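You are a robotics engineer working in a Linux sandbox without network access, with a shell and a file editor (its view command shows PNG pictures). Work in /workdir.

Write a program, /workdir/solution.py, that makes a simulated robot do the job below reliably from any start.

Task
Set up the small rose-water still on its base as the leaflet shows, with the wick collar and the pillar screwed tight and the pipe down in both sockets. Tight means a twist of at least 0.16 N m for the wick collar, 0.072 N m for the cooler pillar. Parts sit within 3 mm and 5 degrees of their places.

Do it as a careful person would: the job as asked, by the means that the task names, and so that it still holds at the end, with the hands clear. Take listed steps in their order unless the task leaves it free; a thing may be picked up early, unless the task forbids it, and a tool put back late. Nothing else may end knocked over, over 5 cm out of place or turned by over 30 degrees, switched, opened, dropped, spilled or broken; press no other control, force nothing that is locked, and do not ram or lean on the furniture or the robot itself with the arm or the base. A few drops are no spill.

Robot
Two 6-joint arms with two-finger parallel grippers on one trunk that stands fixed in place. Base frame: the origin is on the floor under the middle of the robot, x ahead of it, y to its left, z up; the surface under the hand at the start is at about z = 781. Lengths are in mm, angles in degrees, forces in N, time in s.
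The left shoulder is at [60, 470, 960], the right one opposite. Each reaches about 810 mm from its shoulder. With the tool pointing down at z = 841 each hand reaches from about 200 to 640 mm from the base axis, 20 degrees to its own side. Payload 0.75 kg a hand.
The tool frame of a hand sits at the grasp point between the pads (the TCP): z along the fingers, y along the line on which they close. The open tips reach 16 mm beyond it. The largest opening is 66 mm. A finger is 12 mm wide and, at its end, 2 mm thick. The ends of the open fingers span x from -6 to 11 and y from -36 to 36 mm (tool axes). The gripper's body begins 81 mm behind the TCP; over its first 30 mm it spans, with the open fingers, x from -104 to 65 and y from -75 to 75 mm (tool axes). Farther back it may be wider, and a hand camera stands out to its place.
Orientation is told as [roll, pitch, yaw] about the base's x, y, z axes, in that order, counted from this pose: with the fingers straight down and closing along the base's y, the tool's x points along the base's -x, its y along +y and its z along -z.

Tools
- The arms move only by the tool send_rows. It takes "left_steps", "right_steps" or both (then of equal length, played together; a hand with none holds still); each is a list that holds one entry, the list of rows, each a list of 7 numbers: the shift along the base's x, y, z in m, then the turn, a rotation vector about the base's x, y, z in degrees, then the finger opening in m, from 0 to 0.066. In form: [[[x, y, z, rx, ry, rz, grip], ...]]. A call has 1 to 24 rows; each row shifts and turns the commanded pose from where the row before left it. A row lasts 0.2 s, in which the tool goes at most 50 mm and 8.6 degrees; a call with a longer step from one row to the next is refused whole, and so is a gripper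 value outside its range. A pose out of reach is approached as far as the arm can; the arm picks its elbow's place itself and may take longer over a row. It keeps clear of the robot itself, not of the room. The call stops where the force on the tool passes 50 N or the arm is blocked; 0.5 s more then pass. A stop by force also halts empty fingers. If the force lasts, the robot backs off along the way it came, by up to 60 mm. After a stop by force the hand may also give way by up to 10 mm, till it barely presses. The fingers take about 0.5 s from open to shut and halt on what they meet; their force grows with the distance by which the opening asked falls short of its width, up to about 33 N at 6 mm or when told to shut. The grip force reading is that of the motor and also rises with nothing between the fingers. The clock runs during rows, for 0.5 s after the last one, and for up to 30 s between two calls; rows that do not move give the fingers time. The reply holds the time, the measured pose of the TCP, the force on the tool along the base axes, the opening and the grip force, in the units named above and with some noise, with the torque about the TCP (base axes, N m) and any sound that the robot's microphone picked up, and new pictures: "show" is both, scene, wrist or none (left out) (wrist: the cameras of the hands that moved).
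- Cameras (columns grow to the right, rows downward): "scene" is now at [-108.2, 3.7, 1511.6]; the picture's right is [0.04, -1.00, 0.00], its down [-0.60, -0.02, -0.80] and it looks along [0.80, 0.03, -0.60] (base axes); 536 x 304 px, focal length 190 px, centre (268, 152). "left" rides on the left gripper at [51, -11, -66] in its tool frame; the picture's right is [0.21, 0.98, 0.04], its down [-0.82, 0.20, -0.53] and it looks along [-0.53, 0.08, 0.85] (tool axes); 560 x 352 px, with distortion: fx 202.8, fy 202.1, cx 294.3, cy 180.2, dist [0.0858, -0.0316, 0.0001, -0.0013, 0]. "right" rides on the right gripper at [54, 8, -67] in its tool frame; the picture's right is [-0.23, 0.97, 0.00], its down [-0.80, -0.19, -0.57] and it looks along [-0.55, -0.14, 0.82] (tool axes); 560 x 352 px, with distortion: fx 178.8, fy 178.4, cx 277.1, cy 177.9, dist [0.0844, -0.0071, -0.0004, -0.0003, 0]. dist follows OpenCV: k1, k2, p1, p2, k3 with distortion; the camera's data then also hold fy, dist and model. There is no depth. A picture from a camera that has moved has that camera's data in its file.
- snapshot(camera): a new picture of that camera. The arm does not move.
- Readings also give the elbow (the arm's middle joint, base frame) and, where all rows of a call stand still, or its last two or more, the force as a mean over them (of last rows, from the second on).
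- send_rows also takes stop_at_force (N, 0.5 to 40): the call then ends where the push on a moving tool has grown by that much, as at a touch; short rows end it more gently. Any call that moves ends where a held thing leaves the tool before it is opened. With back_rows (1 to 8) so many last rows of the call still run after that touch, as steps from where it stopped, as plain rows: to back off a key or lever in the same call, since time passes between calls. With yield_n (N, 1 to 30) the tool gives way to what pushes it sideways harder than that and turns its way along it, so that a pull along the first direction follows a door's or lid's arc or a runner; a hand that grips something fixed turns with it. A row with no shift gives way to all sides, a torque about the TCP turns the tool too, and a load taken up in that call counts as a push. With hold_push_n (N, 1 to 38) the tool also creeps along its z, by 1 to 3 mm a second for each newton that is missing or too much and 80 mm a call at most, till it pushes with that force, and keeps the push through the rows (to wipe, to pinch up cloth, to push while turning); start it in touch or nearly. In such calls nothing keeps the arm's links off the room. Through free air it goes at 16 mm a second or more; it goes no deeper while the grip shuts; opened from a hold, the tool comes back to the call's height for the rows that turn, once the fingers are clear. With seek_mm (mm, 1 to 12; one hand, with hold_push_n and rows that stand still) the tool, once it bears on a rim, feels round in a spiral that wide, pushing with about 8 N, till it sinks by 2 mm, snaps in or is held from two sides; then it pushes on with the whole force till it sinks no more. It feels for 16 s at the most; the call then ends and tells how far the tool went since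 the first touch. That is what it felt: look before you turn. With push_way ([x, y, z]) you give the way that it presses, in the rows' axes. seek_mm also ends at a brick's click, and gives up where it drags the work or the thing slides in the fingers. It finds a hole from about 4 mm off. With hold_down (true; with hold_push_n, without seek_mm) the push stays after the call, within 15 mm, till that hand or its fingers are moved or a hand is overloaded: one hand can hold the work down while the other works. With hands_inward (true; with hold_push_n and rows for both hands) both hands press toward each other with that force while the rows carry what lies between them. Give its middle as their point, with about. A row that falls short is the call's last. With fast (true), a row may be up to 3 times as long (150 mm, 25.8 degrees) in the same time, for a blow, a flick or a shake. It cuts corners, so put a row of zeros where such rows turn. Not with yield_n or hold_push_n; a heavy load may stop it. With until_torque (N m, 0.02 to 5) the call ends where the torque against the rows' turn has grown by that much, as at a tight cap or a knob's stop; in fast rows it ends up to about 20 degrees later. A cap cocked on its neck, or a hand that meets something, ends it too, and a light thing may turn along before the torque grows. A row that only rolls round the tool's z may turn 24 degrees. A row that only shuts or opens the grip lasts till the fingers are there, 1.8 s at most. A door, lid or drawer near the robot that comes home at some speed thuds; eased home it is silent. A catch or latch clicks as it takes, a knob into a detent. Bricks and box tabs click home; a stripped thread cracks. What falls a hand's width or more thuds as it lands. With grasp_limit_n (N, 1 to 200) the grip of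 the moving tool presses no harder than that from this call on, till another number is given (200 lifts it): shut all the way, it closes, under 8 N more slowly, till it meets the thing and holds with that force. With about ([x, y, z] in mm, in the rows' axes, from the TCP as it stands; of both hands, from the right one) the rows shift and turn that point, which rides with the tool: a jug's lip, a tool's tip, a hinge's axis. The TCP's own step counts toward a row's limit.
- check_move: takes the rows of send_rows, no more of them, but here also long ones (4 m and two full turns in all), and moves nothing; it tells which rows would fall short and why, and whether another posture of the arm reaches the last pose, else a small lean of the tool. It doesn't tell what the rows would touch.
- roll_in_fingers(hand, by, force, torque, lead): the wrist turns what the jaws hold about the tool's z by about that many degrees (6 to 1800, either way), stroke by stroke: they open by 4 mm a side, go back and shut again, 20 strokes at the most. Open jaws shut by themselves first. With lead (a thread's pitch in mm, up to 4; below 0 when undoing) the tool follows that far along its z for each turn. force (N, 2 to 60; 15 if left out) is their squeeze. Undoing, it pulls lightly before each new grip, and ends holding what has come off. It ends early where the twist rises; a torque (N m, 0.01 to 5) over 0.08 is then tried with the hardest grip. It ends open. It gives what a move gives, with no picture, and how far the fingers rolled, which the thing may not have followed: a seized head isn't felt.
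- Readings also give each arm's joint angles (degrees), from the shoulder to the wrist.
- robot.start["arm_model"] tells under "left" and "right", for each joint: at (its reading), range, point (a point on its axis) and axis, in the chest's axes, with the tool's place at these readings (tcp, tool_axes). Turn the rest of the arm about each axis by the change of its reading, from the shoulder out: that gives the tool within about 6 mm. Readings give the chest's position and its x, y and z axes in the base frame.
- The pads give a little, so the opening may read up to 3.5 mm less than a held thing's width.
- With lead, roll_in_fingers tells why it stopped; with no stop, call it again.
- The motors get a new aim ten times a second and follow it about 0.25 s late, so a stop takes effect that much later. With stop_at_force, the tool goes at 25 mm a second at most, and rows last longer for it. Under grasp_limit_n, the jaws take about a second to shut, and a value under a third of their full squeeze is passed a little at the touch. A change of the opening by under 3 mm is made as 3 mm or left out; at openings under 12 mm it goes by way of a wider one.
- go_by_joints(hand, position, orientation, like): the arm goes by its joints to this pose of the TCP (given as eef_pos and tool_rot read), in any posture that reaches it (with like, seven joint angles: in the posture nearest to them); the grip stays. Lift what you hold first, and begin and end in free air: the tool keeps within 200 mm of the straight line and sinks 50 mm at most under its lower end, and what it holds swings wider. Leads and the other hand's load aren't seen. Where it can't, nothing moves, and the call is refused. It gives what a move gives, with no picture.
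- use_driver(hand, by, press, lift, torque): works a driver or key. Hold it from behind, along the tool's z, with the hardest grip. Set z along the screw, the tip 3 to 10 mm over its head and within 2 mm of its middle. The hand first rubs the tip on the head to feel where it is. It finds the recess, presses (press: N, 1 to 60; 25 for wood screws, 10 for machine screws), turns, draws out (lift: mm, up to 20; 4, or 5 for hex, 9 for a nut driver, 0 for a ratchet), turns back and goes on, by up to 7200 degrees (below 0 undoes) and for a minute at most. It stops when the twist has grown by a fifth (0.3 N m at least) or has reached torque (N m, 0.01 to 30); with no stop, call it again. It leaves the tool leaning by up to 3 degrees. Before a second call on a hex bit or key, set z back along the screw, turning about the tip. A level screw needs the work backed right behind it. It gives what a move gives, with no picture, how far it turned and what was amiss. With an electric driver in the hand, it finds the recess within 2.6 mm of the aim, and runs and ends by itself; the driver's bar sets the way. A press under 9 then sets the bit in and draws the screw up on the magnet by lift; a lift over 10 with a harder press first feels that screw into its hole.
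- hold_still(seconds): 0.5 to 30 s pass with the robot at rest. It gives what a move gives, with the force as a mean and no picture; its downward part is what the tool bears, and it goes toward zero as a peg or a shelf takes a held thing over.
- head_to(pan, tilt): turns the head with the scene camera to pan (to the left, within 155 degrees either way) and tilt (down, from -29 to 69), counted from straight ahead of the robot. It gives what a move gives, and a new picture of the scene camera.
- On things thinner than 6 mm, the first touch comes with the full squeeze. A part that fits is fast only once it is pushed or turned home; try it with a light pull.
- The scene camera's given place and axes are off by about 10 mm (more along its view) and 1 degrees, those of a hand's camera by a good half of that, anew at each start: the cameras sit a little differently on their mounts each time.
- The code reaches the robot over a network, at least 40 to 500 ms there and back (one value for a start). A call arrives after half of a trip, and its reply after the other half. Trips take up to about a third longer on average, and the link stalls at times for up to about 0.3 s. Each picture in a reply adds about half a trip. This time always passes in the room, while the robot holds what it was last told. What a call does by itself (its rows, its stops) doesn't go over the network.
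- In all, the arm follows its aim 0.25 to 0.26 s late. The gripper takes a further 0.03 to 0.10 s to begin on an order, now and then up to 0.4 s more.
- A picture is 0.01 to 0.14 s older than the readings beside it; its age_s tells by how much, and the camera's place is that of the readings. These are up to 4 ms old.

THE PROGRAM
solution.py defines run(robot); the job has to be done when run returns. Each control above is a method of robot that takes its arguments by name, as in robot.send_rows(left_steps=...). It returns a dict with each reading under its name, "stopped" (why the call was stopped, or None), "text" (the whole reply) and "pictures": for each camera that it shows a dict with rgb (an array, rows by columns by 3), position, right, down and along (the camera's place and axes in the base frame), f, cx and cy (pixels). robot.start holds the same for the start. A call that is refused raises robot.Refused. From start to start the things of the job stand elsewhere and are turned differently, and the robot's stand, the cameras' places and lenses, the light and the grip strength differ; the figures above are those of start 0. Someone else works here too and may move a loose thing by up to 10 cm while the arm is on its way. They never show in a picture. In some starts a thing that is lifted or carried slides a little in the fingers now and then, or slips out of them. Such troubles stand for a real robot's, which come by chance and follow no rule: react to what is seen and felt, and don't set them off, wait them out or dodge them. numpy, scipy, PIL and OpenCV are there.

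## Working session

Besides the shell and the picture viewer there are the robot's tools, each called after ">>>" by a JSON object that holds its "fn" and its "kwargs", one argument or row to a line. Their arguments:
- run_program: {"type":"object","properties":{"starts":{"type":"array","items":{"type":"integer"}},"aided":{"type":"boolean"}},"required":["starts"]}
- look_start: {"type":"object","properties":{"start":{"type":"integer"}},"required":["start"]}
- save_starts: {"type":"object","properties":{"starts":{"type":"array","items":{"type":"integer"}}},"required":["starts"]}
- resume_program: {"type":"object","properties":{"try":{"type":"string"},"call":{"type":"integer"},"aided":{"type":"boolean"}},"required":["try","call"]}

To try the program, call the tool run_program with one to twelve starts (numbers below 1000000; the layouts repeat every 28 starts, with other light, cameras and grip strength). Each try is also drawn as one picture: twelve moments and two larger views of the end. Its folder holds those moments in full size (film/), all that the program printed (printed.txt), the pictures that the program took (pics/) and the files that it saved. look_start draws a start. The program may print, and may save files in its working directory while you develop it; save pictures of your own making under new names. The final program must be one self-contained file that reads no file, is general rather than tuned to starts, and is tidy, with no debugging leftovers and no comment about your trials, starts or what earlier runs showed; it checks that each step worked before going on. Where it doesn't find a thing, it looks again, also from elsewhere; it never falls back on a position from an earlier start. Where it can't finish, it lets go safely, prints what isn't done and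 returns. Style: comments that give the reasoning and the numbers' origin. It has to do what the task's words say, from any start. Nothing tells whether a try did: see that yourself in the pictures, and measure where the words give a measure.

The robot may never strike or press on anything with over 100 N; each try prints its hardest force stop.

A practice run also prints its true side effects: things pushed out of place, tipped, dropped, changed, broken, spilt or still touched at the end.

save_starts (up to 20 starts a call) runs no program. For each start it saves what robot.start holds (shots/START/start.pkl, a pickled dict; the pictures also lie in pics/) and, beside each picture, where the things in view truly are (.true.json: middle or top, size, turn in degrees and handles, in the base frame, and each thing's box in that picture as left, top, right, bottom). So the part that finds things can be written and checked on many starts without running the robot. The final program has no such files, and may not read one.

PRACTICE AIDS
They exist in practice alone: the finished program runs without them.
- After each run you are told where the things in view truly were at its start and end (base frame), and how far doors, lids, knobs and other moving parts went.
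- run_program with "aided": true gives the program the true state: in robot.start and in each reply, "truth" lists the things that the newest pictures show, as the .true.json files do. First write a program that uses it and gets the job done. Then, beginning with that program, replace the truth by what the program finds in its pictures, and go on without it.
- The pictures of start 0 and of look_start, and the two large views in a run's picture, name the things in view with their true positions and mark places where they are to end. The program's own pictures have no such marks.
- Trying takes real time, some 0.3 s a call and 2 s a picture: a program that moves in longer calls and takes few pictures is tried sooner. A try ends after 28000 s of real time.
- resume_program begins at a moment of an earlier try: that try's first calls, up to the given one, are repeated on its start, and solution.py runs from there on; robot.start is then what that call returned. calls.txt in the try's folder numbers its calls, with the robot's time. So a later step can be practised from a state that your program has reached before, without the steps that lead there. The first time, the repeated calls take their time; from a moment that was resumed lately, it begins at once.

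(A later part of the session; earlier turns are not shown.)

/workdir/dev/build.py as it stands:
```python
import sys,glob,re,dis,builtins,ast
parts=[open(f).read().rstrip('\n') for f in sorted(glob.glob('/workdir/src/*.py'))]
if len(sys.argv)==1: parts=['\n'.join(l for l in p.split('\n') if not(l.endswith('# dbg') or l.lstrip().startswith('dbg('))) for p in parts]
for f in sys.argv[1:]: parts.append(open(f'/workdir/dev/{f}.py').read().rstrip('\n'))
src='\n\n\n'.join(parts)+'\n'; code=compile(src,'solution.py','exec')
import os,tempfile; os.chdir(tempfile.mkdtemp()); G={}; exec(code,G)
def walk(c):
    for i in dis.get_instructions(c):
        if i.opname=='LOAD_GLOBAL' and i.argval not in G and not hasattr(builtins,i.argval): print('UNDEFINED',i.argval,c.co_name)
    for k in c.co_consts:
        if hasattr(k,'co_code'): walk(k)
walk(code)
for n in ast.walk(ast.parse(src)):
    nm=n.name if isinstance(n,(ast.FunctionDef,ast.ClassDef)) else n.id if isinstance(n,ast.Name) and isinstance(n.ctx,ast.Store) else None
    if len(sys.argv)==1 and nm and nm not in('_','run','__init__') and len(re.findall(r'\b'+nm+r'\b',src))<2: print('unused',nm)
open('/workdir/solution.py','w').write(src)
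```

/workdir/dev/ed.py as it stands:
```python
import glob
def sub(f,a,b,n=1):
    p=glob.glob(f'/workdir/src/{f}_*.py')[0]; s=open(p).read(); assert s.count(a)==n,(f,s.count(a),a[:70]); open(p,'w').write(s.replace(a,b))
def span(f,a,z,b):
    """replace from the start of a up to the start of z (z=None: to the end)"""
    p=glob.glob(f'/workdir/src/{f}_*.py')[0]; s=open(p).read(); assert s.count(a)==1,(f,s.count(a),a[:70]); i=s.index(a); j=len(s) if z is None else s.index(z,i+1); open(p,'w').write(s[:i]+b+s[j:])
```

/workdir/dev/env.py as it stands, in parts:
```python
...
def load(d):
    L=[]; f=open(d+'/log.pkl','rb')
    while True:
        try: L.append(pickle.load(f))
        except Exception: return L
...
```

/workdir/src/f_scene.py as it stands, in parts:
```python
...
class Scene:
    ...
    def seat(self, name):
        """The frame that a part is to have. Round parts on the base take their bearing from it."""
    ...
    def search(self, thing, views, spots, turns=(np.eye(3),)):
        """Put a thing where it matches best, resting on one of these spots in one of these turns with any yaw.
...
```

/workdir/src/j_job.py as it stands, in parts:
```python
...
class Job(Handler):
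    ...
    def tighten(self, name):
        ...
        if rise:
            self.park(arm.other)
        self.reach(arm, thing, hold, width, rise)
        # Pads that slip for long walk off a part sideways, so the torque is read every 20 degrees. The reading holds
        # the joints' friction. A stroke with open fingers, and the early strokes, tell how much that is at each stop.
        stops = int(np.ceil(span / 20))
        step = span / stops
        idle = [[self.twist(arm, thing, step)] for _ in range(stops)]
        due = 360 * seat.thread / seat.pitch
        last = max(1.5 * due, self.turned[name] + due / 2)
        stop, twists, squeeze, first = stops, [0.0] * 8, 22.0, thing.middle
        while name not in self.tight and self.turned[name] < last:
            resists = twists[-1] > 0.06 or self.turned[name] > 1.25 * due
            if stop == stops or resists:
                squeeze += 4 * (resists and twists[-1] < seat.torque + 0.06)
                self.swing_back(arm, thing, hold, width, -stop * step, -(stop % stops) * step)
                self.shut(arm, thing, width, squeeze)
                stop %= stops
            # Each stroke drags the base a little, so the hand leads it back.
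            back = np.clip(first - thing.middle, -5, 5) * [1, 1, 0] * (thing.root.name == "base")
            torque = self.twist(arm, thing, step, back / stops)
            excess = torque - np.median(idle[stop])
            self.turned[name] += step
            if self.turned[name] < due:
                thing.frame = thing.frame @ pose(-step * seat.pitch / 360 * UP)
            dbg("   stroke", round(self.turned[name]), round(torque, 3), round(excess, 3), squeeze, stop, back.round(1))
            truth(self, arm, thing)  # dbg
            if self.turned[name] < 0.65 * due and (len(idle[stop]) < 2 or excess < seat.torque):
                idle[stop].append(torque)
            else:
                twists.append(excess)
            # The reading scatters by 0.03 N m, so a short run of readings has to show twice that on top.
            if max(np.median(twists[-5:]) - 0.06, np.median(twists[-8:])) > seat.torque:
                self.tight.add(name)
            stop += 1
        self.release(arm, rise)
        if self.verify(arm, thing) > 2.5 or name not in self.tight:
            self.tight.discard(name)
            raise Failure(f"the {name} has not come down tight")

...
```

```bash
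cd /workdir/dev; cat > tw6.py <<'E'
import pickle,numpy as np
out=pickle.load(open('/tmp/tw5.pkl','rb'))
for name,due,tq in (('pillar',1476,.072),('collar',1206,.16)):
  print(name)
  for d,n,c in out:
    if n!=name or len(c)<8 or d<'039': continue
    c=np.array(c); step=np.diff(c[:,0]); dy=-((np.diff(c[:,5])+180)%360-180)
    st=np.nonzero(dy>0.5*step)[0]; k=st[-1]+2 if len(st) else 1
    idle={}; tw=[0.]*8; worst=[-1,-1]; hit=None
    for i,(t,T,e,sq,s,y) in enumerate(c):
        idle.setdefault(s,[T-e]); ex=T-np.median(idle[s])
        if t<.65*due: idle[s].append(T)
        else: tw.append(ex)
        a,b=np.median(tw[-5:])-.06,np.median(tw[-8:])
        if i<k-1: worst=np.maximum(worst,[a,b])
        if max(a,b)>tq and hit is None: hit=t
    print(f"{d:7s} n{min(map(len,idle.values()))} stall@{c[k-1,0]:5.0f} end {c[-1,0]:5.0f} hit {hit} free-worst {np.round(worst,3)} sq {c[-1,3]:.0f} last",' '.join(f'{x*100:.0f}' for x in tw[-5:]))
E
python3 tw6.py
```

```text
pillar
039s13  n24 stall@ 1280 end  1360 hit 1360.0 free-worst [-0.055  0.004] sq 30 last 4 11 19 17 25
039s18  n4 stall@ 1700 end  1760 hit 1760.0 free-worst [-0.012  0.012] sq 38 last 6 29 13 19 20
040s14  n12 stall@ 1460 end  1620 hit 1580.0 free-worst [-0.025  0.001] sq 38 last 15 5 12 16 19
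040s17  n7 stall@ 1540 end  1580 hit 1580.0 free-worst [-0.013  0.045] sq 42 last 5 5 54 57 52
040s2   n24 stall@ 1760 end  1800 hit 1800.0 free-worst [-0.027  0.016] sq 34 last 2 2 18 36 26
040s20  n20 stall@ 1633 end  1700 hit 1700.0 free-worst [-0.041  0.018] sq 30 last 10 12 30 28 19
040s24  n8 stall@ 1523 end  1560 hit 1560.0 free-worst [-0.054  0.001] sq 42 last -0 1 23 29 30
040s3   n12 stall@ 1240 end  1280 hit 1280.0 free-worst [-0.036  0.018] sq 26 last -3 5 25 30 23
040s5   n11 stall@ 1638 end  1854 hit 1782.0 free-worst [-0.018  0.036] sq 42 last 20 25 -3 -10 18
041s11  n11 stall@ 1566 end  1638 hit 1638.0 free-worst [-0.036  0.021] sq 222 last 3 13 19 20 22
041s12  n14 stall@ 1260 end  1295 hit 1295.0 free-worst [-0.036  0.003] sq 26 last -2 6 25 33 17
041s14  n14 stall@ 1418 end  1505 hit 1505.0 free-worst [-0.044  0.014] sq 110 last 6 0 12 16 9
041s15  n10 stall@ 1760 end  1860 hit 1860.0 free-worst [-0.033  0.021] sq 30 last 9 4 20 20 8
041s16  n12 stall@ 1600 end  1660 hit 1660.0 free-worst [-0.035  0.011] sq 30 last 5 21 9 23 35
041s17  n7 stall@ 1540 end  1600 hit 1600.0 free-worst [-0.033  0.021] sq 198 last 8 8 47 47 45
041s20  n16 stall@ 1620 end  1660 hit 1660.0 free-worst [-0.024  0.033] sq 22 last -0 4 15 21 16
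041s21  n7 stall@ 1620 end  1660 hit 1660.0 free-worst [-0.016  0.043] sq 178 last -3 2 26 19 18
041s5   n11 stall@ 1584 end  2052 hit 2052.0 free-worst [-0.035  0.026] sq 58 last 8 17 -9 -3 14
041s6   n9 stall@ 1393 end  1430 hit 1430.0 free-worst [-0.045  0.012] sq 26 last 1 6 18 18 21
042s1   n9 stall@ 1558 end  1595 hit 1595.0 free-worst [-0.058  0.003] sq 66 last -2 1 22 25 19
042s10  n12 stall@ 1400 end  1480 hit 1480.0 free-worst [-0.031  0.025] sq 34 last 5 12 28 11 16
042s16  n8 stall@  630 end   630 hit None free-worst [-0.06  0.  ] sq 122 last 0 0 0 0 0
042s16  n5 stall@ 1050 end  1050 hit None free-worst [-0.06  0.  ] sq 42 last -3 0 2 -2 -2
042s19  n16 stall@ 1220 end  1260 hit 1260.0 free-worst [-0.047  0.004] sq 98 last 2 6 46 37 40
042s2   n23 stall@ 1720 end  1760 hit 1760.0 free-worst [-0.032  0.023] sq 186 last -3 4 30 36 29
042s22  n12 stall@ 1560 end  1600 hit 1600.0 free-worst [-0.045  0.009] sq 26 last -2 12 17 24 29
042s23  n5 stall@  500 end   500 hit None free-worst [-0.06  0.  ] sq 22 last 0 0 0 0 0
042s25  n14 stall@ 1260 end  1312 hit 1312.0 free-worst [-0.049  0.003] sq 226 last -1 8 28 31 20
042s8   n9 stall@ 1668 end  1778 hit 1778.0 free-worst [-0.023  0.031] sq 30 last 24 14 -3 5 14
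collar
039s13  n3 stall@  980 end  1060 hit 1060.0 free-worst [-0.045  0.   ] sq 30 last 17 38 17 29 59
039s18  n3 stall@ 1058 end  1135 hit 1135.0 free-worst [-0.004  0.034] sq 38 last 22 17 54 25 58
039s2   n3 stall@ 1090 end  1150 hit 1150.0 free-worst [-0.026  0.008] sq 26 last 0 12 46 76 40
040s14  n3 stall@ 1125 end  1164 hit 1164.0 free-worst [-0.01   0.023] sq 30 last 2 3 24 34 44
040s16  n3 stall@ 1307 end  1365 hit 1365.0 free-worst [-0.04   0.013] sq 38 last 8 13 47 70 42
040s17  n4 stall@ 1198 end  1236 hit 1236.0 free-worst [-0.001  0.04 ] sq 34 last 3 15 51 82 64
040s2   n3 stall@ 1110 end  1150 hit 1150.0 free-worst [0.   0.03] sq 38 last 1 13 59 64 74
040s20  n3 stall@  897 end   935 hit 935.0 free-worst [-0.06  0.  ] sq 26 last -3 16 65 34 58
040s24  n4 stall@ 1216 end  1292 hit 1292.0 free-worst [-0.046  0.007] sq 34 last 42 14 48 12 44
040s3   n3 stall@ 1020 end  1040 hit None free-worst [-0.009  0.023] sq 34 last -0 -5 13 34 68
040s5   n3 stall@  960 end  1000 hit 1000.0 free-worst [-0.027  0.028] sq 30 last 8 13 38 24 45
041s11  n3 stall@ 1130 end  1190 hit 1190.0 free-worst [-0.06  0.  ] sq 26 last 4 20 30 27 39
041s12  n3 stall@ 1300 end  1340 hit 1340.0 free-worst [0.011 0.032] sq 46 last 8 3 26 60 24
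041s14  n3 stall@ 1120 end  1160 hit 1160.0 free-worst [-0.003  0.016] sq 30 last 0 6 28 25 24
041s15  n3 stall@  920 end  1060 hit 1060.0 free-worst [-0.046  0.01 ] sq 34 last 19 35 34 -5 36
041s16  n3 stall@ 1107 end  1165 hit 1165.0 free-worst [-0.041  0.023] sq 34 last 12 20 55 36 55
041s17  n3 stall@ 1203 end  1241 hit 1241.0 free-worst [-0.023  0.028] sq 34 last -3 13 86 76 95
041s20  n3 stall@  896 end   935 hit 935.0 free-worst [-0.041  0.009] sq 26 last -2 12 23 51 27
041s21  n3 stall@ 1340 end  1400 hit 1400.0 free-worst [-0.013  0.037] sq 42 last 16 38 21 52 19
041s5   n3 stall@  955 end  1031 hit 1031.0 free-worst [-0.053  0.007] sq 30 last 13 34 20 27 45
041s6   n3 stall@  940 end   980 hit 980.0 free-worst [-0.025  0.017] sq 30 last 7 13 55 25 55
042s1   n3 stall@ 1160 end  1220 hit 1220.0 free-worst [0.003 0.035] sq 46 last 4 21 24 52 26
042s10  n3 stall@ 1230 end  1290 hit 1290.0 free-worst [-0.033  0.017] sq 30 last 7 23 33 1 28
042s16  n3 stall@ 1100 end  1160 hit 1160.0 free-worst [-0.015  0.013] sq 26 last 2 14 53 24 50
042s19  n3 stall@  920 end   960 hit 960.0 free-worst [-0.045  0.007] sq 22 last 1 5 41 53 31
042s2   n3 stall@ 1090 end  1150 hit 1150.0 free-worst [-0.039  0.021] sq 30 last 3 15 62 61 109
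042s22  n3 stall@ 1280 end  1320 hit 1320.0 free-worst [-0.032  0.018] sq 30 last -0 10 36 62 29
042s23  n3 stall@ 1200 end  1240 hit 1240.0 free-worst [-0.033  0.022] sq 30 last 4 -1 67 53 68
042s25  n3 stall@ 1053 end  1111 hit 1111.0 free-worst [-0.033  0.005] sq 34 last 1 19 38 70 31
042s8   n3 stall@ 1150 end  1230 hit 1230.0 free-worst [-0.027  0.005] sq 42 last 21 38 28 19 26
```

```bash
cd /workdir/dev; cat > e_.py <<'E'
from ed import *
sub('j','''        due = 360 * seat.thread / seat.pitch
''','''        due = 360 * seat.thread / seat.pitch       # a thread takes from 0.7 to 1.2 times as many degrees
''')
sub('j','''            resists = twists[-1] > 0.06 or self.turned[name] > 1.25 * due
''','''            overdue = self.turned[name] > 1.25 * due
            resists = twists[-1] > 0.06 or overdue
''')
sub('j','''            if self.turned[name] < 0.65 * due and (len(idle[stop]) < 2 or excess < seat.torque):
''','''            if self.turned[name] < 0.65 * due:
''')
sub('j','''            if max(np.median(twists[-5:]) - 0.06, np.median(twists[-8:])) > seat.torque:
''','''            # The friction with open fingers alone may be off by 0.15 N m; then the count has to agree too.
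            felt = max(np.median(twists[-5:]) - 0.06, np.median(twists[-8:]) - (0 if overdue else 0.02))
            if felt > seat.torque and (overdue or len(idle[stop]) > 2):
''')
E
python3 e_.py; cd ..
for n in pillar collar; do for d in runs/04[0-2]*; do awk -v n=$n '/^== /{p=($2=="tighten" && $3==n)} p && /verify/{v=$0} END{print v}' $d/dbg.txt | sed 's/.*\[ *//; s/\]//' | awk '{printf "%s ", $2}'; done; echo; done
awk '/^== seat pipe/{p=1} p' runs/042_start10/dbg.txt | grep -v "review\|above\|check\|pivot\|near\|bearer" | sed 's/  */ /g; s/ base .*//' | cut -c1-140
```

```text
0.3  0.6 -0.6 -0.3 -0.3 -0.1 -0.2 1. 0.2 -0.2 0.2 0.2 0.1 0. 0.3 -0.5 -0.2 0.5 -0.3 1.3 0.3 0.1 0.1  0.1  -0.4 
-1.6 -1.6 -1.9 0.2 -1.9 1.7 -1.3 -1.5 -1.3 -2.2 -1.1 -1.8 -2. -1.3 -1.2 -1.7 -1.5 -1.3 -1.8 -1.5 -1.5 -1.3 -1. -1.7 -2.3 -1.3  -2.4 
== seat pipe call 940 t 1443.8
 meet 6.5 [ 417. -134. 900.] 4.0
pipe 42.1 [('right', 18, 53), ('left', 18, 56)]
 approach [-0.2 -0. 0.1 -0.4 -0.1 0.1] [-18.1, -3.8, 3.1]
 grip 17.5 17.7 33.1
 inhand pipe 0.49 256 [-0.9 0.8 -0.3 -1.1 0.1 -0. ]
 meet 6.9 [ 484. -109. 1018.] 18.0
 inhand pipe 0.5 254 [-0.3 -0.1 0.2 0.3 -0.8 0.1]
 approach [-0.2 -0.1 -0. -0.1 -0.4 0.4] [-13.7, 17.1, -5.9]
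 grip 17.5 17.7 32.8
 inhand pipe 0.72 300 [-0.3 0.3 0.4 -0.1 -0.3 0.2]
 inhand pipe 0.58 296 [ 0. -0.3 -0.6 0. 0. -0.3]
 trials [304, 272, 179]
 ends 52 -20
 sight 0.6 [ 0.6 -0.7 0.6 1. 0.7 1.1]
 vantage [ 6. 26. 1.] 0.5 1.0
 inhand pipe 0.44 293 [ 0. -0. 0.3 0. -0.5 -0. ]
 inhand pipe 0.65 297 [-1. -0.8 -0.2 0.9 -0.6 0. ]
 whole 0.54 471
 spot [125, 210] 63.0 turn [ 0.4 -0.8 5.2] shift [ 1.7 2.1 -0.3] off [ 1.6 -4.1 25.7 -0.3 0.8 4.1]
 TRUE 987 pipe [-0.8 -1. 26.1] yaw -2 tilt 1
 TRUE 993 pipe [-2.5 3.7 19.1] yaw -5 tilt 1
 down [ 0.7 16.9] [3.7, -1.4, 4.3]
 down [ 0.6 15.7] [1.1, -0.2, 2.9]
 down [ 1.1 13.8] [0.9, 0.1, 2.8]
 down [ 0.9 13.1] [0.4, 0.2, 4.1]
 down [ 0.9 11.5] [1.7, -1.4, 3.9]
 down [0.9 9. ] [-13.6, 3.3, -1.7]
 down [1.1 7.6] [15.7, -4.5, 2.0]
 down [0.8 7.2] [4.7, 0.9, 9.1]
 down [0.8 7.2] [-0.8, 1.5, 8.5]
 down [0.9 7.1] [-1.3, 0.5, 8.0]
 down [0.9 7.1] [-2.2, 1.8, 9.0]
 down [0.9 7.1] [0.9, -1.1, 10.9]
 verify pipe 0.24 1198 [ 1.6 -0.5 0.7]
 TRUE 1024 pipe [-5. 1.7 7.1] yaw -4 tilt 7
 verify pipe 0.4 2019 [ 2.3 10. 7.4]
 TRUE 1027 pipe [-5. 1.7 7.1] yaw -4 tilt 7
 verify pipe 0.38 2555 [4.5 6.7 6.4]
 TRUE 1030 pipe [-5. 1.7 7.1] yaw -4 tilt 7
FAIL pipe the pipe does not sit right 1030
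== recover pipe call 1030 t 1590.2
== seat pipe call 1075 t 1665.6
 verify pipe 0.47 759 [4.2 9.3 6.2]
 TRUE 1079 pipe [-5. 1.7 7.1] yaw -4 tilt 7
 verify pipe 0.59 1264 [4.4 7.6 6.5]
 TRUE 1083 pipe [-5. 1.7 7.1] yaw -4 tilt 7
 verify pipe 0.63 1778 [5. 8. 7.3]
 TRUE 1086 pipe [-5. 1.7 7.1] yaw -4 tilt 7
pipe 0.7 [('left', 18, 31)]
 approach [ 0.3 -0.1 -0.1 -0.1 -0.2 0.1] [-8.6, 7.3, -2.7]
 grip 17.5 17.7 33.2
 inhand pipe 0.47 254 [ 0.7 -0.1 -0.1 0.1 0.1 0.2]
 inhand pipe 0.55 265 [ 0.6 -0.3 0.1 -0.1 0.4 -0.3]
 trials [354, 329, 240]
 ends 54 -9
 sight 0.75 [ 0.5 2.1 0.9 -0.3 -0.8 0.9]
 vantage [-0. 0. 0.] 1.0 1.0
 inhand pipe 0.67 249 [-8.5 1.2 -0.9 -1. -8.2 2.5]
 inhand pipe 0.6 248 [-0.4 -0. -0. 0.1 -0.4 0.4]
 whole 0.45 865
 spot [166, 214] 75.0 turn [ 3.4 -2. 5.2] shift [-4.3 0.2 -6.5] off [ 0.7 -0.6 34.3 0.7 3.7 4.6]
 TRUE 1119 pipe [-5.5 0.4 26.1] yaw 4 tilt 6
 TRUE 1126 pipe [-5.9 1.4 11.1] yaw -1 tilt 3
 down [ 1.3 19.5] [1.1, -1.0, 3.2]
 down [ 1.8 18.5] [-11.8, 8.3, -3.7]
 down [ 1. 12.6] [4.0, -3.1, 4.1]
 down [0.9 9.8] [12.1, -11.1, 5.6]
 down [0.7 8.4] [10.8, -10.1, 5.1]
 down [0.6 8.1] [5.8, -5.5, 1.4]
 down [0.6 8. ] [-1.9, 0.2, 1.0]
 down [0.5 8. ] [3.3, -3.8, 5.9]
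 down [0.4 7.9] [-2.3, 0.7, 3.3]
 down [2. 7.3] [6.7, -7.4, 13.1]
 down [0.8 7.6] [-10.2, 8.0, -2.9]
 down [0.4 7.5] [-9.7, 8.1, 0.5]
 down [0.2 7.7] [-11.6, 9.8, 0.6]
 down [0.3 7.7] [1.4, -2.1, 10.1]
 verify pipe 0.51 1058 [ 0.3 -0.4 1.6]
 TRUE 1160 pipe [-2. -0.4 -0.9] yaw -2 tilt 2
== end call 1162 t 1828.5
FINAL burner [-0.3 0.8 -0.4] yaw 111 tilt 0
FINAL collar dist-seat 0.1 yaw 141 tilt 0/0
FINAL ring [-0.3 0.8 -1. ] yaw -148 tilt 0
FINAL pot [-1.6 1.4 -0.5] yaw 37 tilt 0
FINAL basket [-1.9 2.4 0.4] yaw -58 tilt 0
FINAL head [-1.9 2.4 0.2] yaw 124 tilt 0
FINAL pillar [ 0.6 -0.8 -1.2] yaw 25 tilt 0
FINAL bottle [-0. -0.3 -1.5] yaw 97 tilt 0
FINAL funnel [-0. -0.3 -0.6] yaw -117 tilt 0
FINAL drum [-2.8 -0.2 -0.2] yaw -4 tilt 2
FINAL pipe [-2. -0.4 -0.9] yaw -2 tilt 2
```

```bash
cd /workdir; cat dev/tr.py; for d in runs/04[0-2]*; do grep FINAL $d/dbg.txt | python3 -c "
import sys,re,math
o=[]
for l in sys.stdin:
    m=re.search(r'FINAL (\w+) \[(.*?)\]',l)
    if m:
        v=[float(x) for x in m.group(2).split()]
        if m.group(1) in ('ring','pot','basket','head','drum','pipe','funnel'): o.append(f'{m.group(1)} {math.hypot(*v[:2]):.1f}')
print('$d'[5:],*o)"; done; python3 - <<'E'
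import json,glob
f=sorted(glob.glob('/workdir/shots/*/pics/*.true.json'))[0]
J=json.load(open(f)); J=J if isinstance(J,list) else J.get('things',J)
for t in J[:3]: print(t)
E
```

```text
TN={'base':'still base','burner':'spirit burner','collar':'wick collar','ring':'stove ring','pot':'still pot','basket':'petal basket','head':'onion head','pillar':'cooler pillar','bottle':'receiver bottle','funnel':'drip funnel','drum':'cooler drum','pipe':'swan neck pipe'}
TN2={**TN,'lamp':'spirit burner'}
def tthing(n,T):
    t=T[TN[n]]; s=T['still base']['size'][0]/318; Rz=about(2,t['yaw'])
    if t['tilt']>20: Rz=Rz@about(0,t['tilt'])
    return Thing(n,pose(np.array(t['centre'])-s*Rz@SHAPES[n].middle,Rz),s)
def true_off(n,T):
    p=SEATS[n].parent if n=='collar' else 'base'
    if TN[n] not in T or TN[p] not in T: return n+' ?'
    t,b=T[TN[n]],T[TN[p]]; s=T['still base']['size'][0]/318
    if n=='collar':
        return f"{n} dist-seat {norm(np.subtract(t['centre'],b['centre']))-s*(26.3+12.75-17.5):.1f} yaw {wrap(t['yaw']-b['yaw']):.0f} tilt {t['tilt']:.0f}/{b['tilt']:.0f}"
    at=np.zeros(3); k=n
    while k!='base': at+=SEATS[k].place; k=SEATS[k].parent
    B=tthing('base',T); B.frame=moved(B.frame,2*UP); d=(np.array(t['centre'])-B.at(at+SHAPES[n].middle))@B.frame[:3,:3]
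    return f"{n} {d.round(1)} yaw {wrap(t['yaw']-b['yaw']):.0f} tilt {t['tilt']:.0f} base {b['centre'][0]:.0f},{b['centre'][1]:.0f},{b['yaw']:.0f}"
def pack(job):
    rig,sc=job.rig,job.scene; nm=lambda c: c and (c.name if isinstance(c,Thing) else c.hand)
    S=dict(t=rig.reply['time_s'],p={h:rig.reply[h+'_eef_pos'] for h in HANDS},start=os.getcwd().split('start')[-1],truth=rig.robot.truth,reply={k:v for k,v in rig.reply.items() if k!='pictures'},
      scene={k:v for k,v in sc.__dict__.items() if k not in('things','lost','boards')},things={n:(t.frame,t.scale,nm(t.carrier)) for n,t in sc.things.items()},lost=[t.name for t in sc.lost],boards=[(b.frame,b.half) for b in sc.boards],
      job={k:v for k,v in job.__dict__.items() if k not in('rig','scene','arms','doubted')},rng=RANDOM.bit_generator.state)
    for h,a in rig.arms.items(): S[h]={k:(nm(v) if k=='load' else v) for k,v in a.__dict__.items() if k not in('rig','view')}
    return S
def unpack(job,S):
    rig,sc=job.rig,job.scene; sc.__dict__.update(S['scene']); job.__dict__.update(S['job']); sc.things={n:Thing(n,*v[:2]) for n,v in S['things'].items()}
    sc.lost={sc.things[n] for n in S['lost']}; sc.boards=[Slab(*b) for b in S['boards']]; RANDOM.bit_generator.state=S['rng']
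    for h,a in rig.arms.items(): a.__dict__.update(S[h]); a.load=sc.things.get(a.load)
    for n,t in sc.things.items(): t.ride_on({**sc.things,**rig.arms}.get(S['things'][n][2]))
040_start14 ring 1.4 pot 1.4 basket 1.4 head 0.7 funnel 0.5 drum 8.0 pipe 303.5
040_start16
040_start17 ring 1.6 pot 1.6 basket 1.6 head 0.8 funnel 1.3 drum 1.6 pipe 359.5
040_start2 ring 0.6 pot 1.2 basket 2.1 head 2.1 funnel 1.9 drum 0.6 pipe 1.4
040_start20 ring 1.3 pot 2.2 basket 1.7 head 2.5 funnel 1.3 drum 210.8 pipe 347.0
040_start24 ring 0.8 pot 1.1 basket 1.1 head 0.3 funnel 1.8 drum 0.8 pipe 0.7
040_start3 ring 0.8 pot 0.4 basket 0.4 head 1.5 funnel 0.5 drum 1.4 pipe 1.2
040_start5 ring 1.3 pot 0.7 basket 1.4 head 0.8 funnel 0.8 drum 0.4 pipe 0.9
041_start11 ring 1.3 pot 2.4 basket 2.3 head 3.8 funnel 1.4 drum 0.2 pipe 0.4
041_start12 ring 0.4 pot 1.2 basket 2.1 head 1.2 funnel 1.3 drum 1.6 pipe 3.0
041_start14 ring 1.4 pot 1.4 basket 1.4 head 1.3 funnel 0.5 drum 0.9 pipe 0.7
041_start15 ring 0.8 pot 0.8 basket 0.8 head 0.8 funnel 1.2 drum 0.4 pipe 1.0
041_start16 ring 0.8 pot 1.8 basket 1.8 head 111.3 funnel 1.2 drum 3.7 pipe 71.0
041_start17 ring 1.0 pot 2.4 basket 2.4 head 2.9 funnel 1.5 drum 0.6 pipe 2.7
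041_start20 ring 0.6 pot 1.4 basket 1.4 head 1.4 funnel 0.1 drum 0.4 pipe 1.8
041_start21 ring 1.7 pot 2.5 basket 2.5 head 3.5 funnel 2.2 drum 1.1 pipe 2.6
041_start5 ring 0.9 pot 2.4 basket 2.4 head 2.7 funnel 1.6 drum 1.8 pipe 2.9
041_start6 ring 0.9 pot 0.8 basket 0.6 head 0.8 funnel 0.8 drum 1.4 pipe 1.3
042_start1 ring 1.6 pot 1.3 basket 1.6 head 2.3 funnel 1.3 drum 0.5 pipe 3.0
042_start10 ring 0.9 pot 2.1 basket 3.1 head 3.1 funnel 0.3 drum 2.8 pipe 2.0
042_start16 ring 1.0 pot 1.8 basket 1.8 head 1.8 funnel 0.6 drum 0.2 pipe 1.8
042_start19 ring 1.1 pot 1.1 basket 2.0 head 2.0 funnel 0.4 drum 1.3 pipe 2.9
042_start2 ring 0.8 pot 0.7 basket 0.8 head 1.5 funnel 0.8 drum 0.9 pipe 2.3
042_start22 ring 1.2 pot 0.7 basket 0.7 head 0.7 funnel 1.3 drum 0.4 pipe 1.2
042_start23 ring 0.4 pot 1.7 basket 1.7 head 415.6 funnel 233.7 drum 219.9 pipe 375.4
042_start25 ring 0.7 pot 1.7 basket 2.0 head 1.3 funnel 0.8 drum 0.9 pipe 1.3
042_start26 ring 338.7 pot 344.8 basket 181.0 head 211.4 funnel 240.4 drum 182.1 pipe 332.5
042_start8 ring 1.2 pot 1.2 basket 1.2 head 2.2 funnel 0.9 drum 0.6 pipe 1.8
{'name': 'still base', 'centre': [553.0, -134.0, 798.0], 'size': [327.0, 168.0, 34.0], 'yaw': -75.0, 'tilt': 0, 'foot_top_z': [781.0, 815.0], 'box': [194, 165, 289, 240]}
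{'name': 'spirit burner', 'centre': [461.0, 142.0, 821.0], 'size': [52.0, 52.0, 38.0], 'yaw': -94.0, 'tilt': 0, 'foot_top_z': [802.0, 839.0], 'box': [340, 186, 372, 216]}
{'name': 'stove ring', 'centre': [499.0, 283.0, 837.0], 'size': [101.0, 101.0, 71.0], 'yaw': 21.0, 'tilt': 0, 'foot_top_z': [802.0, 873.0], 'box': [387, 218, 461, 263]}
```

```bash
cd /workdir; (timeout 570 python3 dev/mock.py 3 > /tmp/o1.txt 2>&1 & timeout 570 python3 dev/mock.py 17:burner > /tmp/o2.txt 2>&1; wait); tail -n 3 /tmp/o1.txt /tmp/o2.txt | cut -c1-300; python3 dev/build.py rec; df -h /workdir | tail -1; du -sh runs
```

```text
==> /tmp/o1.txt <==
## 3
The still is set up.
   1182 sim s 128 s 450 MB; not home: []

==> /tmp/o2.txt <==
Starting over with the burner: the burner has slipped out of the fingers.
The still is set up.
   1370 sim s 159 s 473 MB; not home: []
/dev/vda        252G   12G   71G  14% /
9.6G	runs
```

>>> {"fn": "run_program", "kwargs": {
  "starts": [28,31,32,35,37,41,46,52,55,44],
  "aided": true
}}

```text
start 28: the program ran to its end; ended at 1591 s after 957 calls; force stops 0; side effects: none; picture: runs/043_start28/film.png
truly, at the start (base frame, mm): still base middle [553.0, -134.0, 798.0], turned -75.0 degrees; spirit burner middle [461.0, 142.0, 821.0], turned -94.0 degrees; stove ring middle [499.0, 283.0, 837.0], turned 21.0 degrees; still pot middle [626.0, 305.0, 845.0], turned -37.0 degrees; petal basket middle [556.0, 180.0, 832.0], turned -39.0 degrees; onion head middle [650.0, 176.0, 843.0], turned 152.0 degrees; receiver bottle middle [357.0, -503.0, 842.0], turned -156.0 degrees; drip funnel middle [335.0, -381.0, 807.0], turned -140.0 degrees; cooler drum middle [442.0, -396.0, 836.0], turned -96.0 degrees; swan neck pipe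 middle [545.0, -466.0, 828.0], turned -96.0 degrees; wick collar middle [306.0, -447.0, 816.0], turned 9.0 degrees; cooler pillar middle [464.0, -533.0, 868.0], turned 101.0 degrees; still cooler board middle [432.0, -455.0, 806.0], turned -96.0 degrees; still pot board middle [566.0, 237.0, 791.0], turned -88.0 degrees
truly, at the end (base frame, mm): still base middle [533.0, -114.0, 798.0], turned -70.0 degrees; spirit burner middle [508.0, -45.0, 812.0], turned -142.0 degrees; stove ring middle [508.0, -44.0, 837.0], turned 90.0 degrees; still pot middle [509.0, -44.0, 908.0], turned -116.0 degrees; onion head middle [508.0, -44.0, 983.0], turned 99.0 degrees; receiver bottle middle [566.0, -203.0, 832.0], turned -128.0 degrees; drip funnel middle [566.0, -203.0, 875.0], turned -100.0 degrees; cooler drum middle [583.0, -196.0, 952.0], turned -71.0 degrees; swan neck pipe middle [535.0, -124.0, 1023.0], turned -71.0 degrees; wick collar middle [508.0, -45.0, 834.0], turned 153.0 degrees; cooler pillar middle [619.0, -183.0, 884.0], turned -43.0 degrees; still cooler board middle [432.0, -455.0, 806.0], turned -96.0 degrees; small green t-shirt middle [560.0, 615.0, 816.0], its own corners (two of the hem, then the upper outer ends) [[533.0, 571.0, 789.0], [548.0, 635.0, 788.0], [552.0, 703.0, 788.0], [588.0, 545.0, 788.0]], the middle of its top edge [582.0, 668.0, 809.0], 20% lying open; small wicker basket middle [554.0, 615.0, 819.0], turned -98.0 degrees
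truly, parts that move: kitchen scale tare button slides from 0 (shut) to 2 (open) mm: -0 at the start, -0 to -0 on the way, -0 at the end
The still is set up.

start 31: the program ran to its end; ended at 2209 s after 1392 calls; force stops 0; side effects: none; picture: runs/043_start31/film.png
truly, at the start (base frame, mm): still base middle [518.0, 74.0, 803.0], turned -101.0 degrees; spirit burner middle [328.0, 317.0, 826.0], turned 108.0 degrees; stove ring middle [322.0, 475.0, 842.0], turned -101.0 degrees; still pot middle [510.0, 462.0, 850.0], turned -154.0 degrees; petal basket middle [400.0, 316.0, 837.0], turned -62.0 degrees; onion head middle [513.0, 323.0, 848.0], turned -49.0 degrees; receiver bottle middle [439.0, -326.0, 845.0], turned 3.0 degrees; drip funnel middle [341.0, -230.0, 800.0], turned -6.0 degrees; cooler drum middle [513.0, -209.0, 839.0], turned -85.0 degrees; swan neck pipe middle [624.0, -257.0, 832.0], turned -85.0 degrees; wick collar middle [402.0, -267.0, 821.0], turned 73.0 degrees; cooler pillar middle [558.0, -336.0, 871.0], turned 45.0 degrees; still cooler board middle [514.0, -267.0, 811.0], turned -85.0 degrees; still pot board middle [425.0, 411.0, 797.0], turned -81.0 degrees
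truly, at the end (base frame, mm): still base middle [518.0, 69.0, 803.0], turned -100.0 degrees; stove ring middle [530.0, 139.0, 840.0], turned -118.0 degrees; still pot middle [530.0, 140.0, 909.0], turned -145.0 degrees; onion head middle [529.0, 140.0, 982.0], turned -92.0 degrees; receiver bottle middle [501.0, -20.0, 835.0], turned -3.0 degrees; drip funnel middle [502.0, -21.0, 877.0], turned 166.0 degrees; cooler drum middle [519.0, -24.0, 952.0], turned -101.0 degrees; swan neck pipe middle [514.0, 60.0, 1021.0], turned -101.0 degrees; cooler pillar middle [556.0, -31.0, 887.0], turned -35.0 degrees; still pot board middle [425.0, 411.0, 797.0], turned -81.0 degrees; still cooler board middle [514.0, -267.0, 811.0], turned -85.0 degrees; small green t-shirt middle [360.0, 780.0, 821.0], its own corners (two of the hem, then the upper outer ends) [[345.0, 730.0, 794.0], [344.0, 796.0, 793.0], [332.0, 863.0, 794.0], [404.0, 718.0, 794.0]], the middle of its top edge [370.0, 836.0, 814.0], 20% lying open; small wicker basket middle [355.0, 778.0, 824.0], turned -85.0 degrees
truly, parts that move: kitchen scale tare button slides from 0 (shut) to 2 (open) mm: -0 at the start, -0 to -0 on the way, -0 at the end
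Starting over with the collar: the drum seems to have moved.
Starting over with the collar: a pose was out of reach.
Starting over with the collar: a pose was out of reach.
Starting over with the burner: the fingers have missed the burner.
Starting over with the burner: a move would leave the right arm's reach.
Starting over with the burner: a move would leave the right arm's reach.
The still is set up.

start 32: the program ran to its end; ended at 1891 s after 1065 calls; force stops 0; side effects: none; picture: runs/043_start32/film.png
truly, at the start (base frame, mm): still base middle [480.0, -91.0, 792.0], turned -88.0 degrees; spirit burner middle [550.0, -336.0, 815.0], turned -103.0 degrees; stove ring middle [408.0, -427.0, 832.0], turned -142.0 degrees; still pot middle [559.0, -432.0, 839.0], turned 57.0 degrees; petal basket middle [483.0, -323.0, 827.0], turned -38.0 degrees; onion head middle [360.0, -309.0, 837.0], turned 102.0 degrees; receiver bottle middle [503.0, 375.0, 833.0], turned 62.0 degrees; drip funnel middle [290.0, -352.0, 795.0], turned -54.0 degrees; cooler drum middle [434.0, 237.0, 828.0], turned 90.0 degrees; swan neck pipe middle [330.0, 295.0, 820.0], turned 90.0 degrees; wick collar middle [517.0, 281.0, 809.0], turned 126.0 degrees; cooler pillar middle [401.0, 365.0, 859.0], turned 98.0 degrees; still cooler board middle [439.0, 294.0, 799.0], turned 90.0 degrees; still pot board middle [458.0, -394.0, 787.0], turned 88.0 degrees
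truly, at the end (base frame, mm): still base middle [480.0, -92.0, 792.0], turned -87.0 degrees; spirit burner middle [478.0, -21.0, 805.0], turned 126.0 degrees; stove ring middle [477.0, -20.0, 829.0], turned 173.0 degrees; still pot middle [477.0, -19.0, 897.0], turned 64.0 degrees; onion head middle [476.0, -19.0, 969.0], turned 77.0 degrees; receiver bottle middle [485.0, -181.0, 824.0], turned 161.0 degrees; drip funnel middle [485.0, -181.0, 865.0], turned -144.0 degrees; cooler drum middle [502.0, -180.0, 939.0], turned -88.0 degrees; swan neck pipe middle [479.0, -100.0, 1007.0], turned -88.0 degrees; wick collar middle [478.0, -21.0, 826.0], turned -98.0 degrees; cooler pillar middle [539.0, -179.0, 874.0], turned 20.0 degrees; still pot board middle [458.0, -394.0, 787.0], turned 88.0 degrees; small green t-shirt middle [383.0, 636.0, 804.0], its own corners (two of the hem, then the upper outer ends) [[362.0, 587.0, 783.0], [366.0, 653.0, 783.0], [359.0, 723.0, 783.0], [421.0, 570.0, 783.0]], the middle of its top edge [404.0, 693.0, 798.0], 21% lying open; small wicker basket middle [376.0, 634.0, 813.0], turned -89.0 degrees; still cooler board middle [436.0, 292.0, 799.0], turned 90.0 degrees; saffron mortar middle [599.0, 579.0, 810.0], turned -89.0 degrees
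truly, parts that move: kitchen scale tare button slides from 0 (shut) to 2 (open) mm: -0 at the start, -0 to -0 on the way, -0 at the end
Starting over with the pillar: stopped in row 4 (left hand): the arm was blocked (hand on something outside); the commanded pose is now the measured one.
Starting over with the pillar: stopped in row 4 (left hand): the arm was blocked (hand on something outside); the commanded pose is now the measured one.
The still is set up.

start 35: the program ran to its end; ended at 1711 s after 892 calls; force stops 0; side effects: none; picture: runs/043_start35/film.png
truly, at the start (base frame, mm): still base middle [515.0, -14.0, 795.0], turned -83.0 degrees; spirit burner middle [385.0, 233.0, 818.0], turned -12.0 degrees; stove ring middle [434.0, 374.0, 835.0], turned 147.0 degrees; still pot middle [553.0, 399.0, 843.0], turned 126.0 degrees; petal basket middle [464.0, 267.0, 830.0], turned -61.0 degrees; onion head middle [598.0, 248.0, 841.0], turned -161.0 degrees; receiver bottle middle [392.0, -406.0, 838.0], turned 159.0 degrees; drip funnel middle [378.0, -283.0, 804.0], turned 130.0 degrees; cooler drum middle [485.0, -289.0, 832.0], turned -93.0 degrees; swan neck pipe middle [593.0, -349.0, 824.0], turned -91.0 degrees; wick collar middle [358.0, -338.0, 813.0], turned 42.0 degrees; cooler pillar middle [518.0, -422.0, 864.0], turned -9.0 degrees; still pot board middle [494.0, 334.0, 789.0], turned -88.0 degrees; still cooler board middle [480.0, -348.0, 802.0], turned -91.0 degrees
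truly, at the end (base frame, mm): still base middle [515.0, -15.0, 795.0], turned -83.0 degrees; stove ring middle [507.0, 57.0, 833.0], turned 62.0 degrees; still pot middle [508.0, 58.0, 903.0], turned 116.0 degrees; onion head middle [508.0, 59.0, 977.0], turned -151.0 degrees; receiver bottle middle [527.0, -107.0, 828.0], turned -102.0 degrees; drip funnel middle [527.0, -107.0, 870.0], turned -175.0 degrees; cooler drum middle [545.0, -104.0, 946.0], turned -85.0 degrees; swan neck pipe middle [515.0, -23.0, 1016.0], turned -84.0 degrees; cooler pillar middle [582.0, -101.0, 880.0], turned 58.0 degrees; still cooler board middle [480.0, -348.0, 802.0], turned -91.0 degrees; still pot board middle [494.0, 334.0, 789.0], turned -88.0 degrees; small green t-shirt middle [369.0, 719.0, 813.0], its own corners (two of the hem, then the upper outer ends) [[352.0, 670.0, 785.0], [353.0, 736.0, 785.0], [342.0, 803.0, 785.0], [410.0, 656.0, 785.0]], the middle of its top edge [380.0, 775.0, 806.0], 20% lying open; small wicker basket middle [363.0, 717.0, 815.0], turned -86.0 degrees
truly, parts that move: kitchen scale tare button slides from 0 (shut) to 2 (open) mm: -0 at the start, -0 to -0 on the way, -0 at the end
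The still is set up.

start 37: the program ran to its end; ended at 1523 s after 1028 calls; force stops 0; side effects: none; picture: runs/043_start37/film.png
truly, at the start (base frame, mm): still base middle [588.0, 6.0, 790.0], turned -71.0 degrees; spirit burner middle [389.0, 225.0, 814.0], turned 97.0 degrees; stove ring middle [558.0, 363.0, 830.0], turned -143.0 degrees; still pot middle [393.0, 362.0, 837.0], turned 120.0 degrees; petal basket middle [482.0, 257.0, 825.0], turned 152.0 degrees; onion head middle [597.0, 272.0, 835.0], turned 53.0 degrees; receiver bottle middle [504.0, -440.0, 831.0], turned -35.0 degrees; drip funnel middle [493.0, -310.0, 799.0], turned 69.0 degrees; cooler drum middle [595.0, -297.0, 825.0], turned -80.0 degrees; swan neck pipe middle [706.0, -335.0, 818.0], turned -80.0 degrees; wick collar middle [482.0, -379.0, 807.0], turned 6.0 degrees; cooler pillar middle [649.0, -416.0, 856.0], turned -175.0 degrees; still pot board middle [484.0, 329.0, 785.0], turned -83.0 degrees; still cooler board middle [600.0, -353.0, 797.0], turned -80.0 degrees
truly, at the end (base frame, mm): still base middle [565.0, -13.0, 790.0], turned -68.0 degrees; stove ring middle [539.0, 52.0, 826.0], turned -108.0 degrees; still pot middle [539.0, 53.0, 894.0], turned 58.0 degrees; onion head middle [540.0, 53.0, 965.0], turned 0.0 degrees; receiver bottle middle [598.0, -95.0, 822.0], turned 44.0 degrees; drip funnel middle [598.0, -95.0, 862.0], turned 140.0 degrees; cooler drum middle [615.0, -88.0, 935.0], turned -69.0 degrees; swan neck pipe middle [568.0, -22.0, 1002.0], turned -69.0 degrees; cooler pillar middle [649.0, -75.0, 871.0], turned -171.0 degrees; small green t-shirt middle [335.0, 676.0, 809.0], its own corners (two of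 the hem, then the upper outer ends) [[326.0, 625.0, 781.0], [317.0, 690.0, 781.0], [298.0, 755.0, 781.0], [386.0, 620.0, 781.0]], the middle of its top edge [339.0, 733.0, 802.0], 20% lying open; small wicker basket middle [330.0, 673.0, 811.0], turned -78.0 degrees; still pot board middle [484.0, 329.0, 785.0], turned -83.0 degrees; still cooler board middle [600.0, -353.0, 797.0], turned -81.0 degrees
truly, parts that move: kitchen scale tare button slides from 0 (shut) to 2 (open) mm: -0 at the start, -0 to -0 on the way, -0 at the end
The still is set up.

start 41: the program ran to its end; ended at 1656 s after 1073 calls; force stops 0; side effects: none; picture: runs/043_start41/film.png
truly, at the start (base frame, mm): still base middle [564.0, 122.0, 805.0], turned -86.0 degrees; spirit burner middle [375.0, 368.0, 830.0], turned 16.0 degrees; stove ring middle [379.0, 481.0, 846.0], turned -108.0 degrees; still pot middle [574.0, 482.0, 854.0], turned -80.0 degrees; petal basket middle [488.0, 347.0, 841.0], turned -29.0 degrees; onion head middle [580.0, 364.0, 852.0], turned -74.0 degrees; receiver bottle middle [428.0, -263.0, 848.0], turned -69.0 degrees; drip funnel middle [450.0, -132.0, 814.0], turned 85.0 degrees; cooler drum middle [555.0, -154.0, 842.0], turned -99.0 degrees; swan neck pipe middle [653.0, -229.0, 834.0], turned -99.0 degrees; wick collar middle [419.0, -202.0, 823.0], turned 25.0 degrees; cooler pillar middle [568.0, -290.0, 874.0], turned 27.0 degrees; still cooler board middle [542.0, -211.0, 813.0], turned -99.0 degrees
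truly, at the end (base frame, mm): still base middle [547.0, 92.0, 805.0], turned -93.0 degrees; stove ring middle [550.0, 166.0, 843.0], turned -65.0 degrees; still pot middle [551.0, 166.0, 914.0], turned -132.0 degrees; onion head middle [550.0, 165.0, 988.0], turned -97.0 degrees; receiver bottle middle [543.0, 0.0, 838.0], turned 33.0 degrees; drip funnel middle [544.0, 0.0, 881.0], turned 132.0 degrees; cooler drum middle [562.0, -1.0, 957.0], turned -93.0 degrees; swan neck pipe middle [545.0, 82.0, 1027.0], turned -93.0 degrees; cooler pillar middle [599.0, -3.0, 890.0], turned -153.0 degrees; still pot board middle [480.0, 434.0, 800.0], turned -86.0 degrees
truly, parts that move: kitchen scale tare button slides from 0 (shut) to 2 (open) mm: -0 at the start, -0 to -0 on the way, -0 at the end
Starting over with the burner: the burner has slipped out of the fingers.
The still is set up.

start 46: the simulator could not run this start; take another

start 52: the program ran to its end; ended at 2162 s after 1183 calls; force stops 3, the hardest at 53 N; side effects: none; picture: runs/043_start52/film.png
truly, at the start (base frame, mm): still base middle [510.0, -21.0, 791.0], turned -107.0 degrees; spirit burner middle [515.0, -287.0, 817.0], turned 36.0 degrees; stove ring middle [498.0, -419.0, 833.0], turned -85.0 degrees; still pot middle [323.0, -391.0, 841.0], turned 166.0 degrees; petal basket middle [424.0, -285.0, 828.0], turned 50.0 degrees; onion head middle [338.0, -279.0, 839.0], turned -86.0 degrees; receiver bottle middle [572.0, 480.0, 834.0], turned 154.0 degrees; drip funnel middle [632.0, 335.0, 801.0], turned -65.0 degrees; cooler drum middle [526.0, 317.0, 829.0], turned 102.0 degrees; swan neck pipe middle [407.0, 351.0, 821.0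], turned 102.0 degrees; wick collar middle [599.0, 402.0, 809.0], turned -65.0 degrees; cooler pillar middle [463.0, 439.0, 861.0], turned -68.0 degrees; still cooler board middle [517.0, 375.0, 799.0], turned 102.0 degrees; still pot board middle [413.0, -352.0, 786.0], turned 83.0 degrees
truly, at the end (base frame, mm): still base middle [509.0, -19.0, 791.0], turned -108.0 degrees; spirit burner middle [532.0, 51.0, 805.0], turned 150.0 degrees; stove ring middle [531.0, 51.0, 830.0], turned -112.0 degrees; still pot middle [531.0, 50.0, 900.0], turned -172.0 degrees; onion head middle [531.0, 50.0, 975.0], turned -163.0 degrees; receiver bottle middle [480.0, -108.0, 825.0], turned -144.0 degrees; drip funnel middle [480.0, -107.0, 867.0], turned -11.0 degrees; cooler drum middle [498.0, -113.0, 944.0], turned -109.0 degrees; swan neck pipe middle [339.0, 256.0, 795.0], turned 77.0 degrees; wick collar middle [532.0, 51.0, 827.0], turned -168.0 degrees; cooler pillar middle [534.0, -125.0, 877.0], turned 149.0 degrees; still pot board middle [413.0, -352.0, 786.0], turned 83.0 degrees; still cooler board middle [518.0, 375.0, 799.0], turned 102.0 degrees; small green t-shirt middle [482.0, 726.0, 809.0], its own corners (two of the hem, then the upper outer ends) [[457.0, 680.0, 782.0], [469.0, 745.0, 781.0], [470.0, 813.0, 782.0], [513.0, 657.0, 782.0]], the middle of its top edge [502.0, 779.0, 802.0], 20% lying open; small wicker basket middle [477.0, 725.0, 812.0], turned -96.0 degrees
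truly, parts that move: kitchen scale tare button slides from 0 (shut) to 2 (open) mm: -0 at the start, -0 to -0 on the way, -0 at the end
Starting over with the basket: the basket is not where it was.
Starting over with the pipe: the pipe has slipped out of the fingers.
Starting over with the pipe: the pipe is nowhere to be seen.
Starting over with the pipe: the pipe is nowhere to be seen.
Starting over with the pipe: stopped in row 2 (left hand): the force on the tool passed its limit at 53 N (the readings are from after the stop); the commanded pose is now the measured one.
Starting over with the pipe: stopped in row 2 (left hand): the force on the tool passed its limit at 50 N (the readings are from after the stop); the commanded pose is now the measured one.
Stopped: stopped in row 2 (left hand): the force on the tool passed its limit at 50 N (the readings are from after the stop); the commanded pose is now the measured one. Not done: seat the pipe.

start 55: the program ran to its end; ended at 1557 s after 1013 calls; force stops 0; side effects: none; picture: runs/043_start55/film.png
truly, at the start (base frame, mm): still base middle [502.0, 45.0, 800.0], turned -84.0 degrees; spirit burner middle [402.0, 263.0, 825.0], turned 12.0 degrees; stove ring middle [400.0, 378.0, 841.0], turned -96.0 degrees; still pot middle [571.0, 400.0, 849.0], turned -104.0 degrees; petal basket middle [482.0, 247.0, 836.0], turned -56.0 degrees; onion head middle [567.0, 275.0, 847.0], turned 95.0 degrees; receiver bottle middle [434.0, -343.0, 842.0], turned -161.0 degrees; drip funnel middle [411.0, -222.0, 809.0], turned -125.0 degrees; cooler drum middle [516.0, -215.0, 837.0], turned -83.0 degrees; swan neck pipe middle [628.0, -260.0, 829.0], turned -83.0 degrees; wick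 collar middle [413.0, -282.0, 818.0], turned -71.0 degrees; cooler pillar middle [565.0, -340.0, 868.0], turned -36.0 degrees; still pot board middle [483.0, 345.0, 795.0], turned -82.0 degrees; still cooler board middle [518.0, -273.0, 808.0], turned -83.0 degrees
truly, at the end (base frame, mm): still base middle [502.0, 44.0, 800.0], turned -84.0 degrees; stove ring middle [495.0, 115.0, 838.0], turned -44.0 degrees; still pot middle [496.0, 114.0, 907.0], turned -134.0 degrees; onion head middle [496.0, 115.0, 980.0], turned 73.0 degrees; receiver bottle middle [512.0, -47.0, 833.0], turned -153.0 degrees; drip funnel middle [512.0, -47.0, 875.0], turned -94.0 degrees; cooler drum middle [530.0, -46.0, 949.0], turned -83.0 degrees; swan neck pipe middle [503.0, 33.0, 1018.0], turned -85.0 degrees; cooler pillar middle [567.0, -41.0, 884.0], turned 70.0 degrees; still pot board middle [483.0, 345.0, 795.0], turned -82.0 degrees; still cooler board middle [518.0, -273.0, 808.0], turned -83.0 degrees; small green t-shirt middle [354.0, 767.0, 819.0], its own corners (two of the hem, then the upper outer ends) [[340.0, 717.0, 791.0], [337.0, 782.0, 791.0], [323.0, 849.0, 791.0], [399.0, 706.0, 791.0]], the middle of its top edge [362.0, 823.0, 812.0], 20% lying open; small wicker basket middle [349.0, 765.0, 821.0], turned -83.0 degrees
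truly, parts that move: kitchen scale tare button slides from 0 (shut) to 2 (open) mm: -0 at the start, -0 to -0 on the way, -0 at the end
Starting over with the head: the head is not where it was.
The still is set up.

start 44: the program ran to its end; ended at 1804 s after 1048 calls; force stops 0; side effects: none; picture: runs/043_start44/film.png
truly, at the start (base frame, mm): still base middle [547.0, 23.0, 804.0], turned -91.0 degrees; spirit burner middle [687.0, -174.0, 826.0], turned -172.0 degrees; stove ring middle [686.0, -337.0, 843.0], turned -41.0 degrees; still pot middle [530.0, -377.0, 851.0], turned 49.0 degrees; petal basket middle [598.0, -201.0, 838.0], turned 115.0 degrees; onion head middle [514.0, -237.0, 849.0], turned -56.0 degrees; receiver bottle middle [525.0, 495.0, 847.0], turned -178.0 degrees; drip funnel middle [411.0, -262.0, 807.0], turned -79.0 degrees; cooler drum middle [521.0, 349.0, 841.0], turned 122.0 degrees; swan neck pipe middle [393.0, 329.0, 828.0], turned 119.0 degrees; cooler pillar middle [417.0, 436.0, 873.0], turned 172.0 degrees; still cooler board middle [491.0, 399.0, 812.0], turned 125.0 degrees
truly, at the end (base frame, mm): still base middle [547.0, 23.0, 804.0], turned -91.0 degrees; spirit burner middle [549.0, 96.0, 818.0], turned -44.0 degrees; stove ring middle [550.0, 95.0, 842.0], turned -47.0 degrees; still pot middle [551.0, 96.0, 912.0], turned 60.0 degrees; onion head middle [550.0, 95.0, 987.0], turned -114.0 degrees; receiver bottle middle [545.0, -70.0, 837.0], turned -98.0 degrees; drip funnel middle [545.0, -70.0, 880.0], turned -114.0 degrees; cooler drum middle [563.0, -71.0, 956.0], turned -91.0 degrees; swan neck pipe middle [545.0, 13.0, 1026.0], turned -93.0 degrees; wick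 collar middle [549.0, 96.0, 840.0], turned 99.0 degrees; cooler pillar middle [601.0, -71.0, 889.0], turned -119.0 degrees; still cooler board middle [491.0, 399.0, 812.0], turned 125.0 degrees; small green t-shirt middle [318.0, 735.0, 822.0], its own corners (two of the hem, then the upper outer ends) [[308.0, 684.0, 795.0], [300.0, 749.0, 794.0], [281.0, 815.0, 794.0], [368.0, 678.0, 794.0]], the middle of its top edge [322.0, 791.0, 815.0], 20% lying open; small wicker basket middle [313.0, 732.0, 825.0], turned -79.0 degrees; saffron mortar middle [549.0, 697.0, 821.0], turned -79.0 degrees
truly, parts that move: kitchen scale tare button slides from 0 (shut) to 2 (open) mm: -0 at the start, -0 to -0 on the way, -0 at the end
The still is set up.
```

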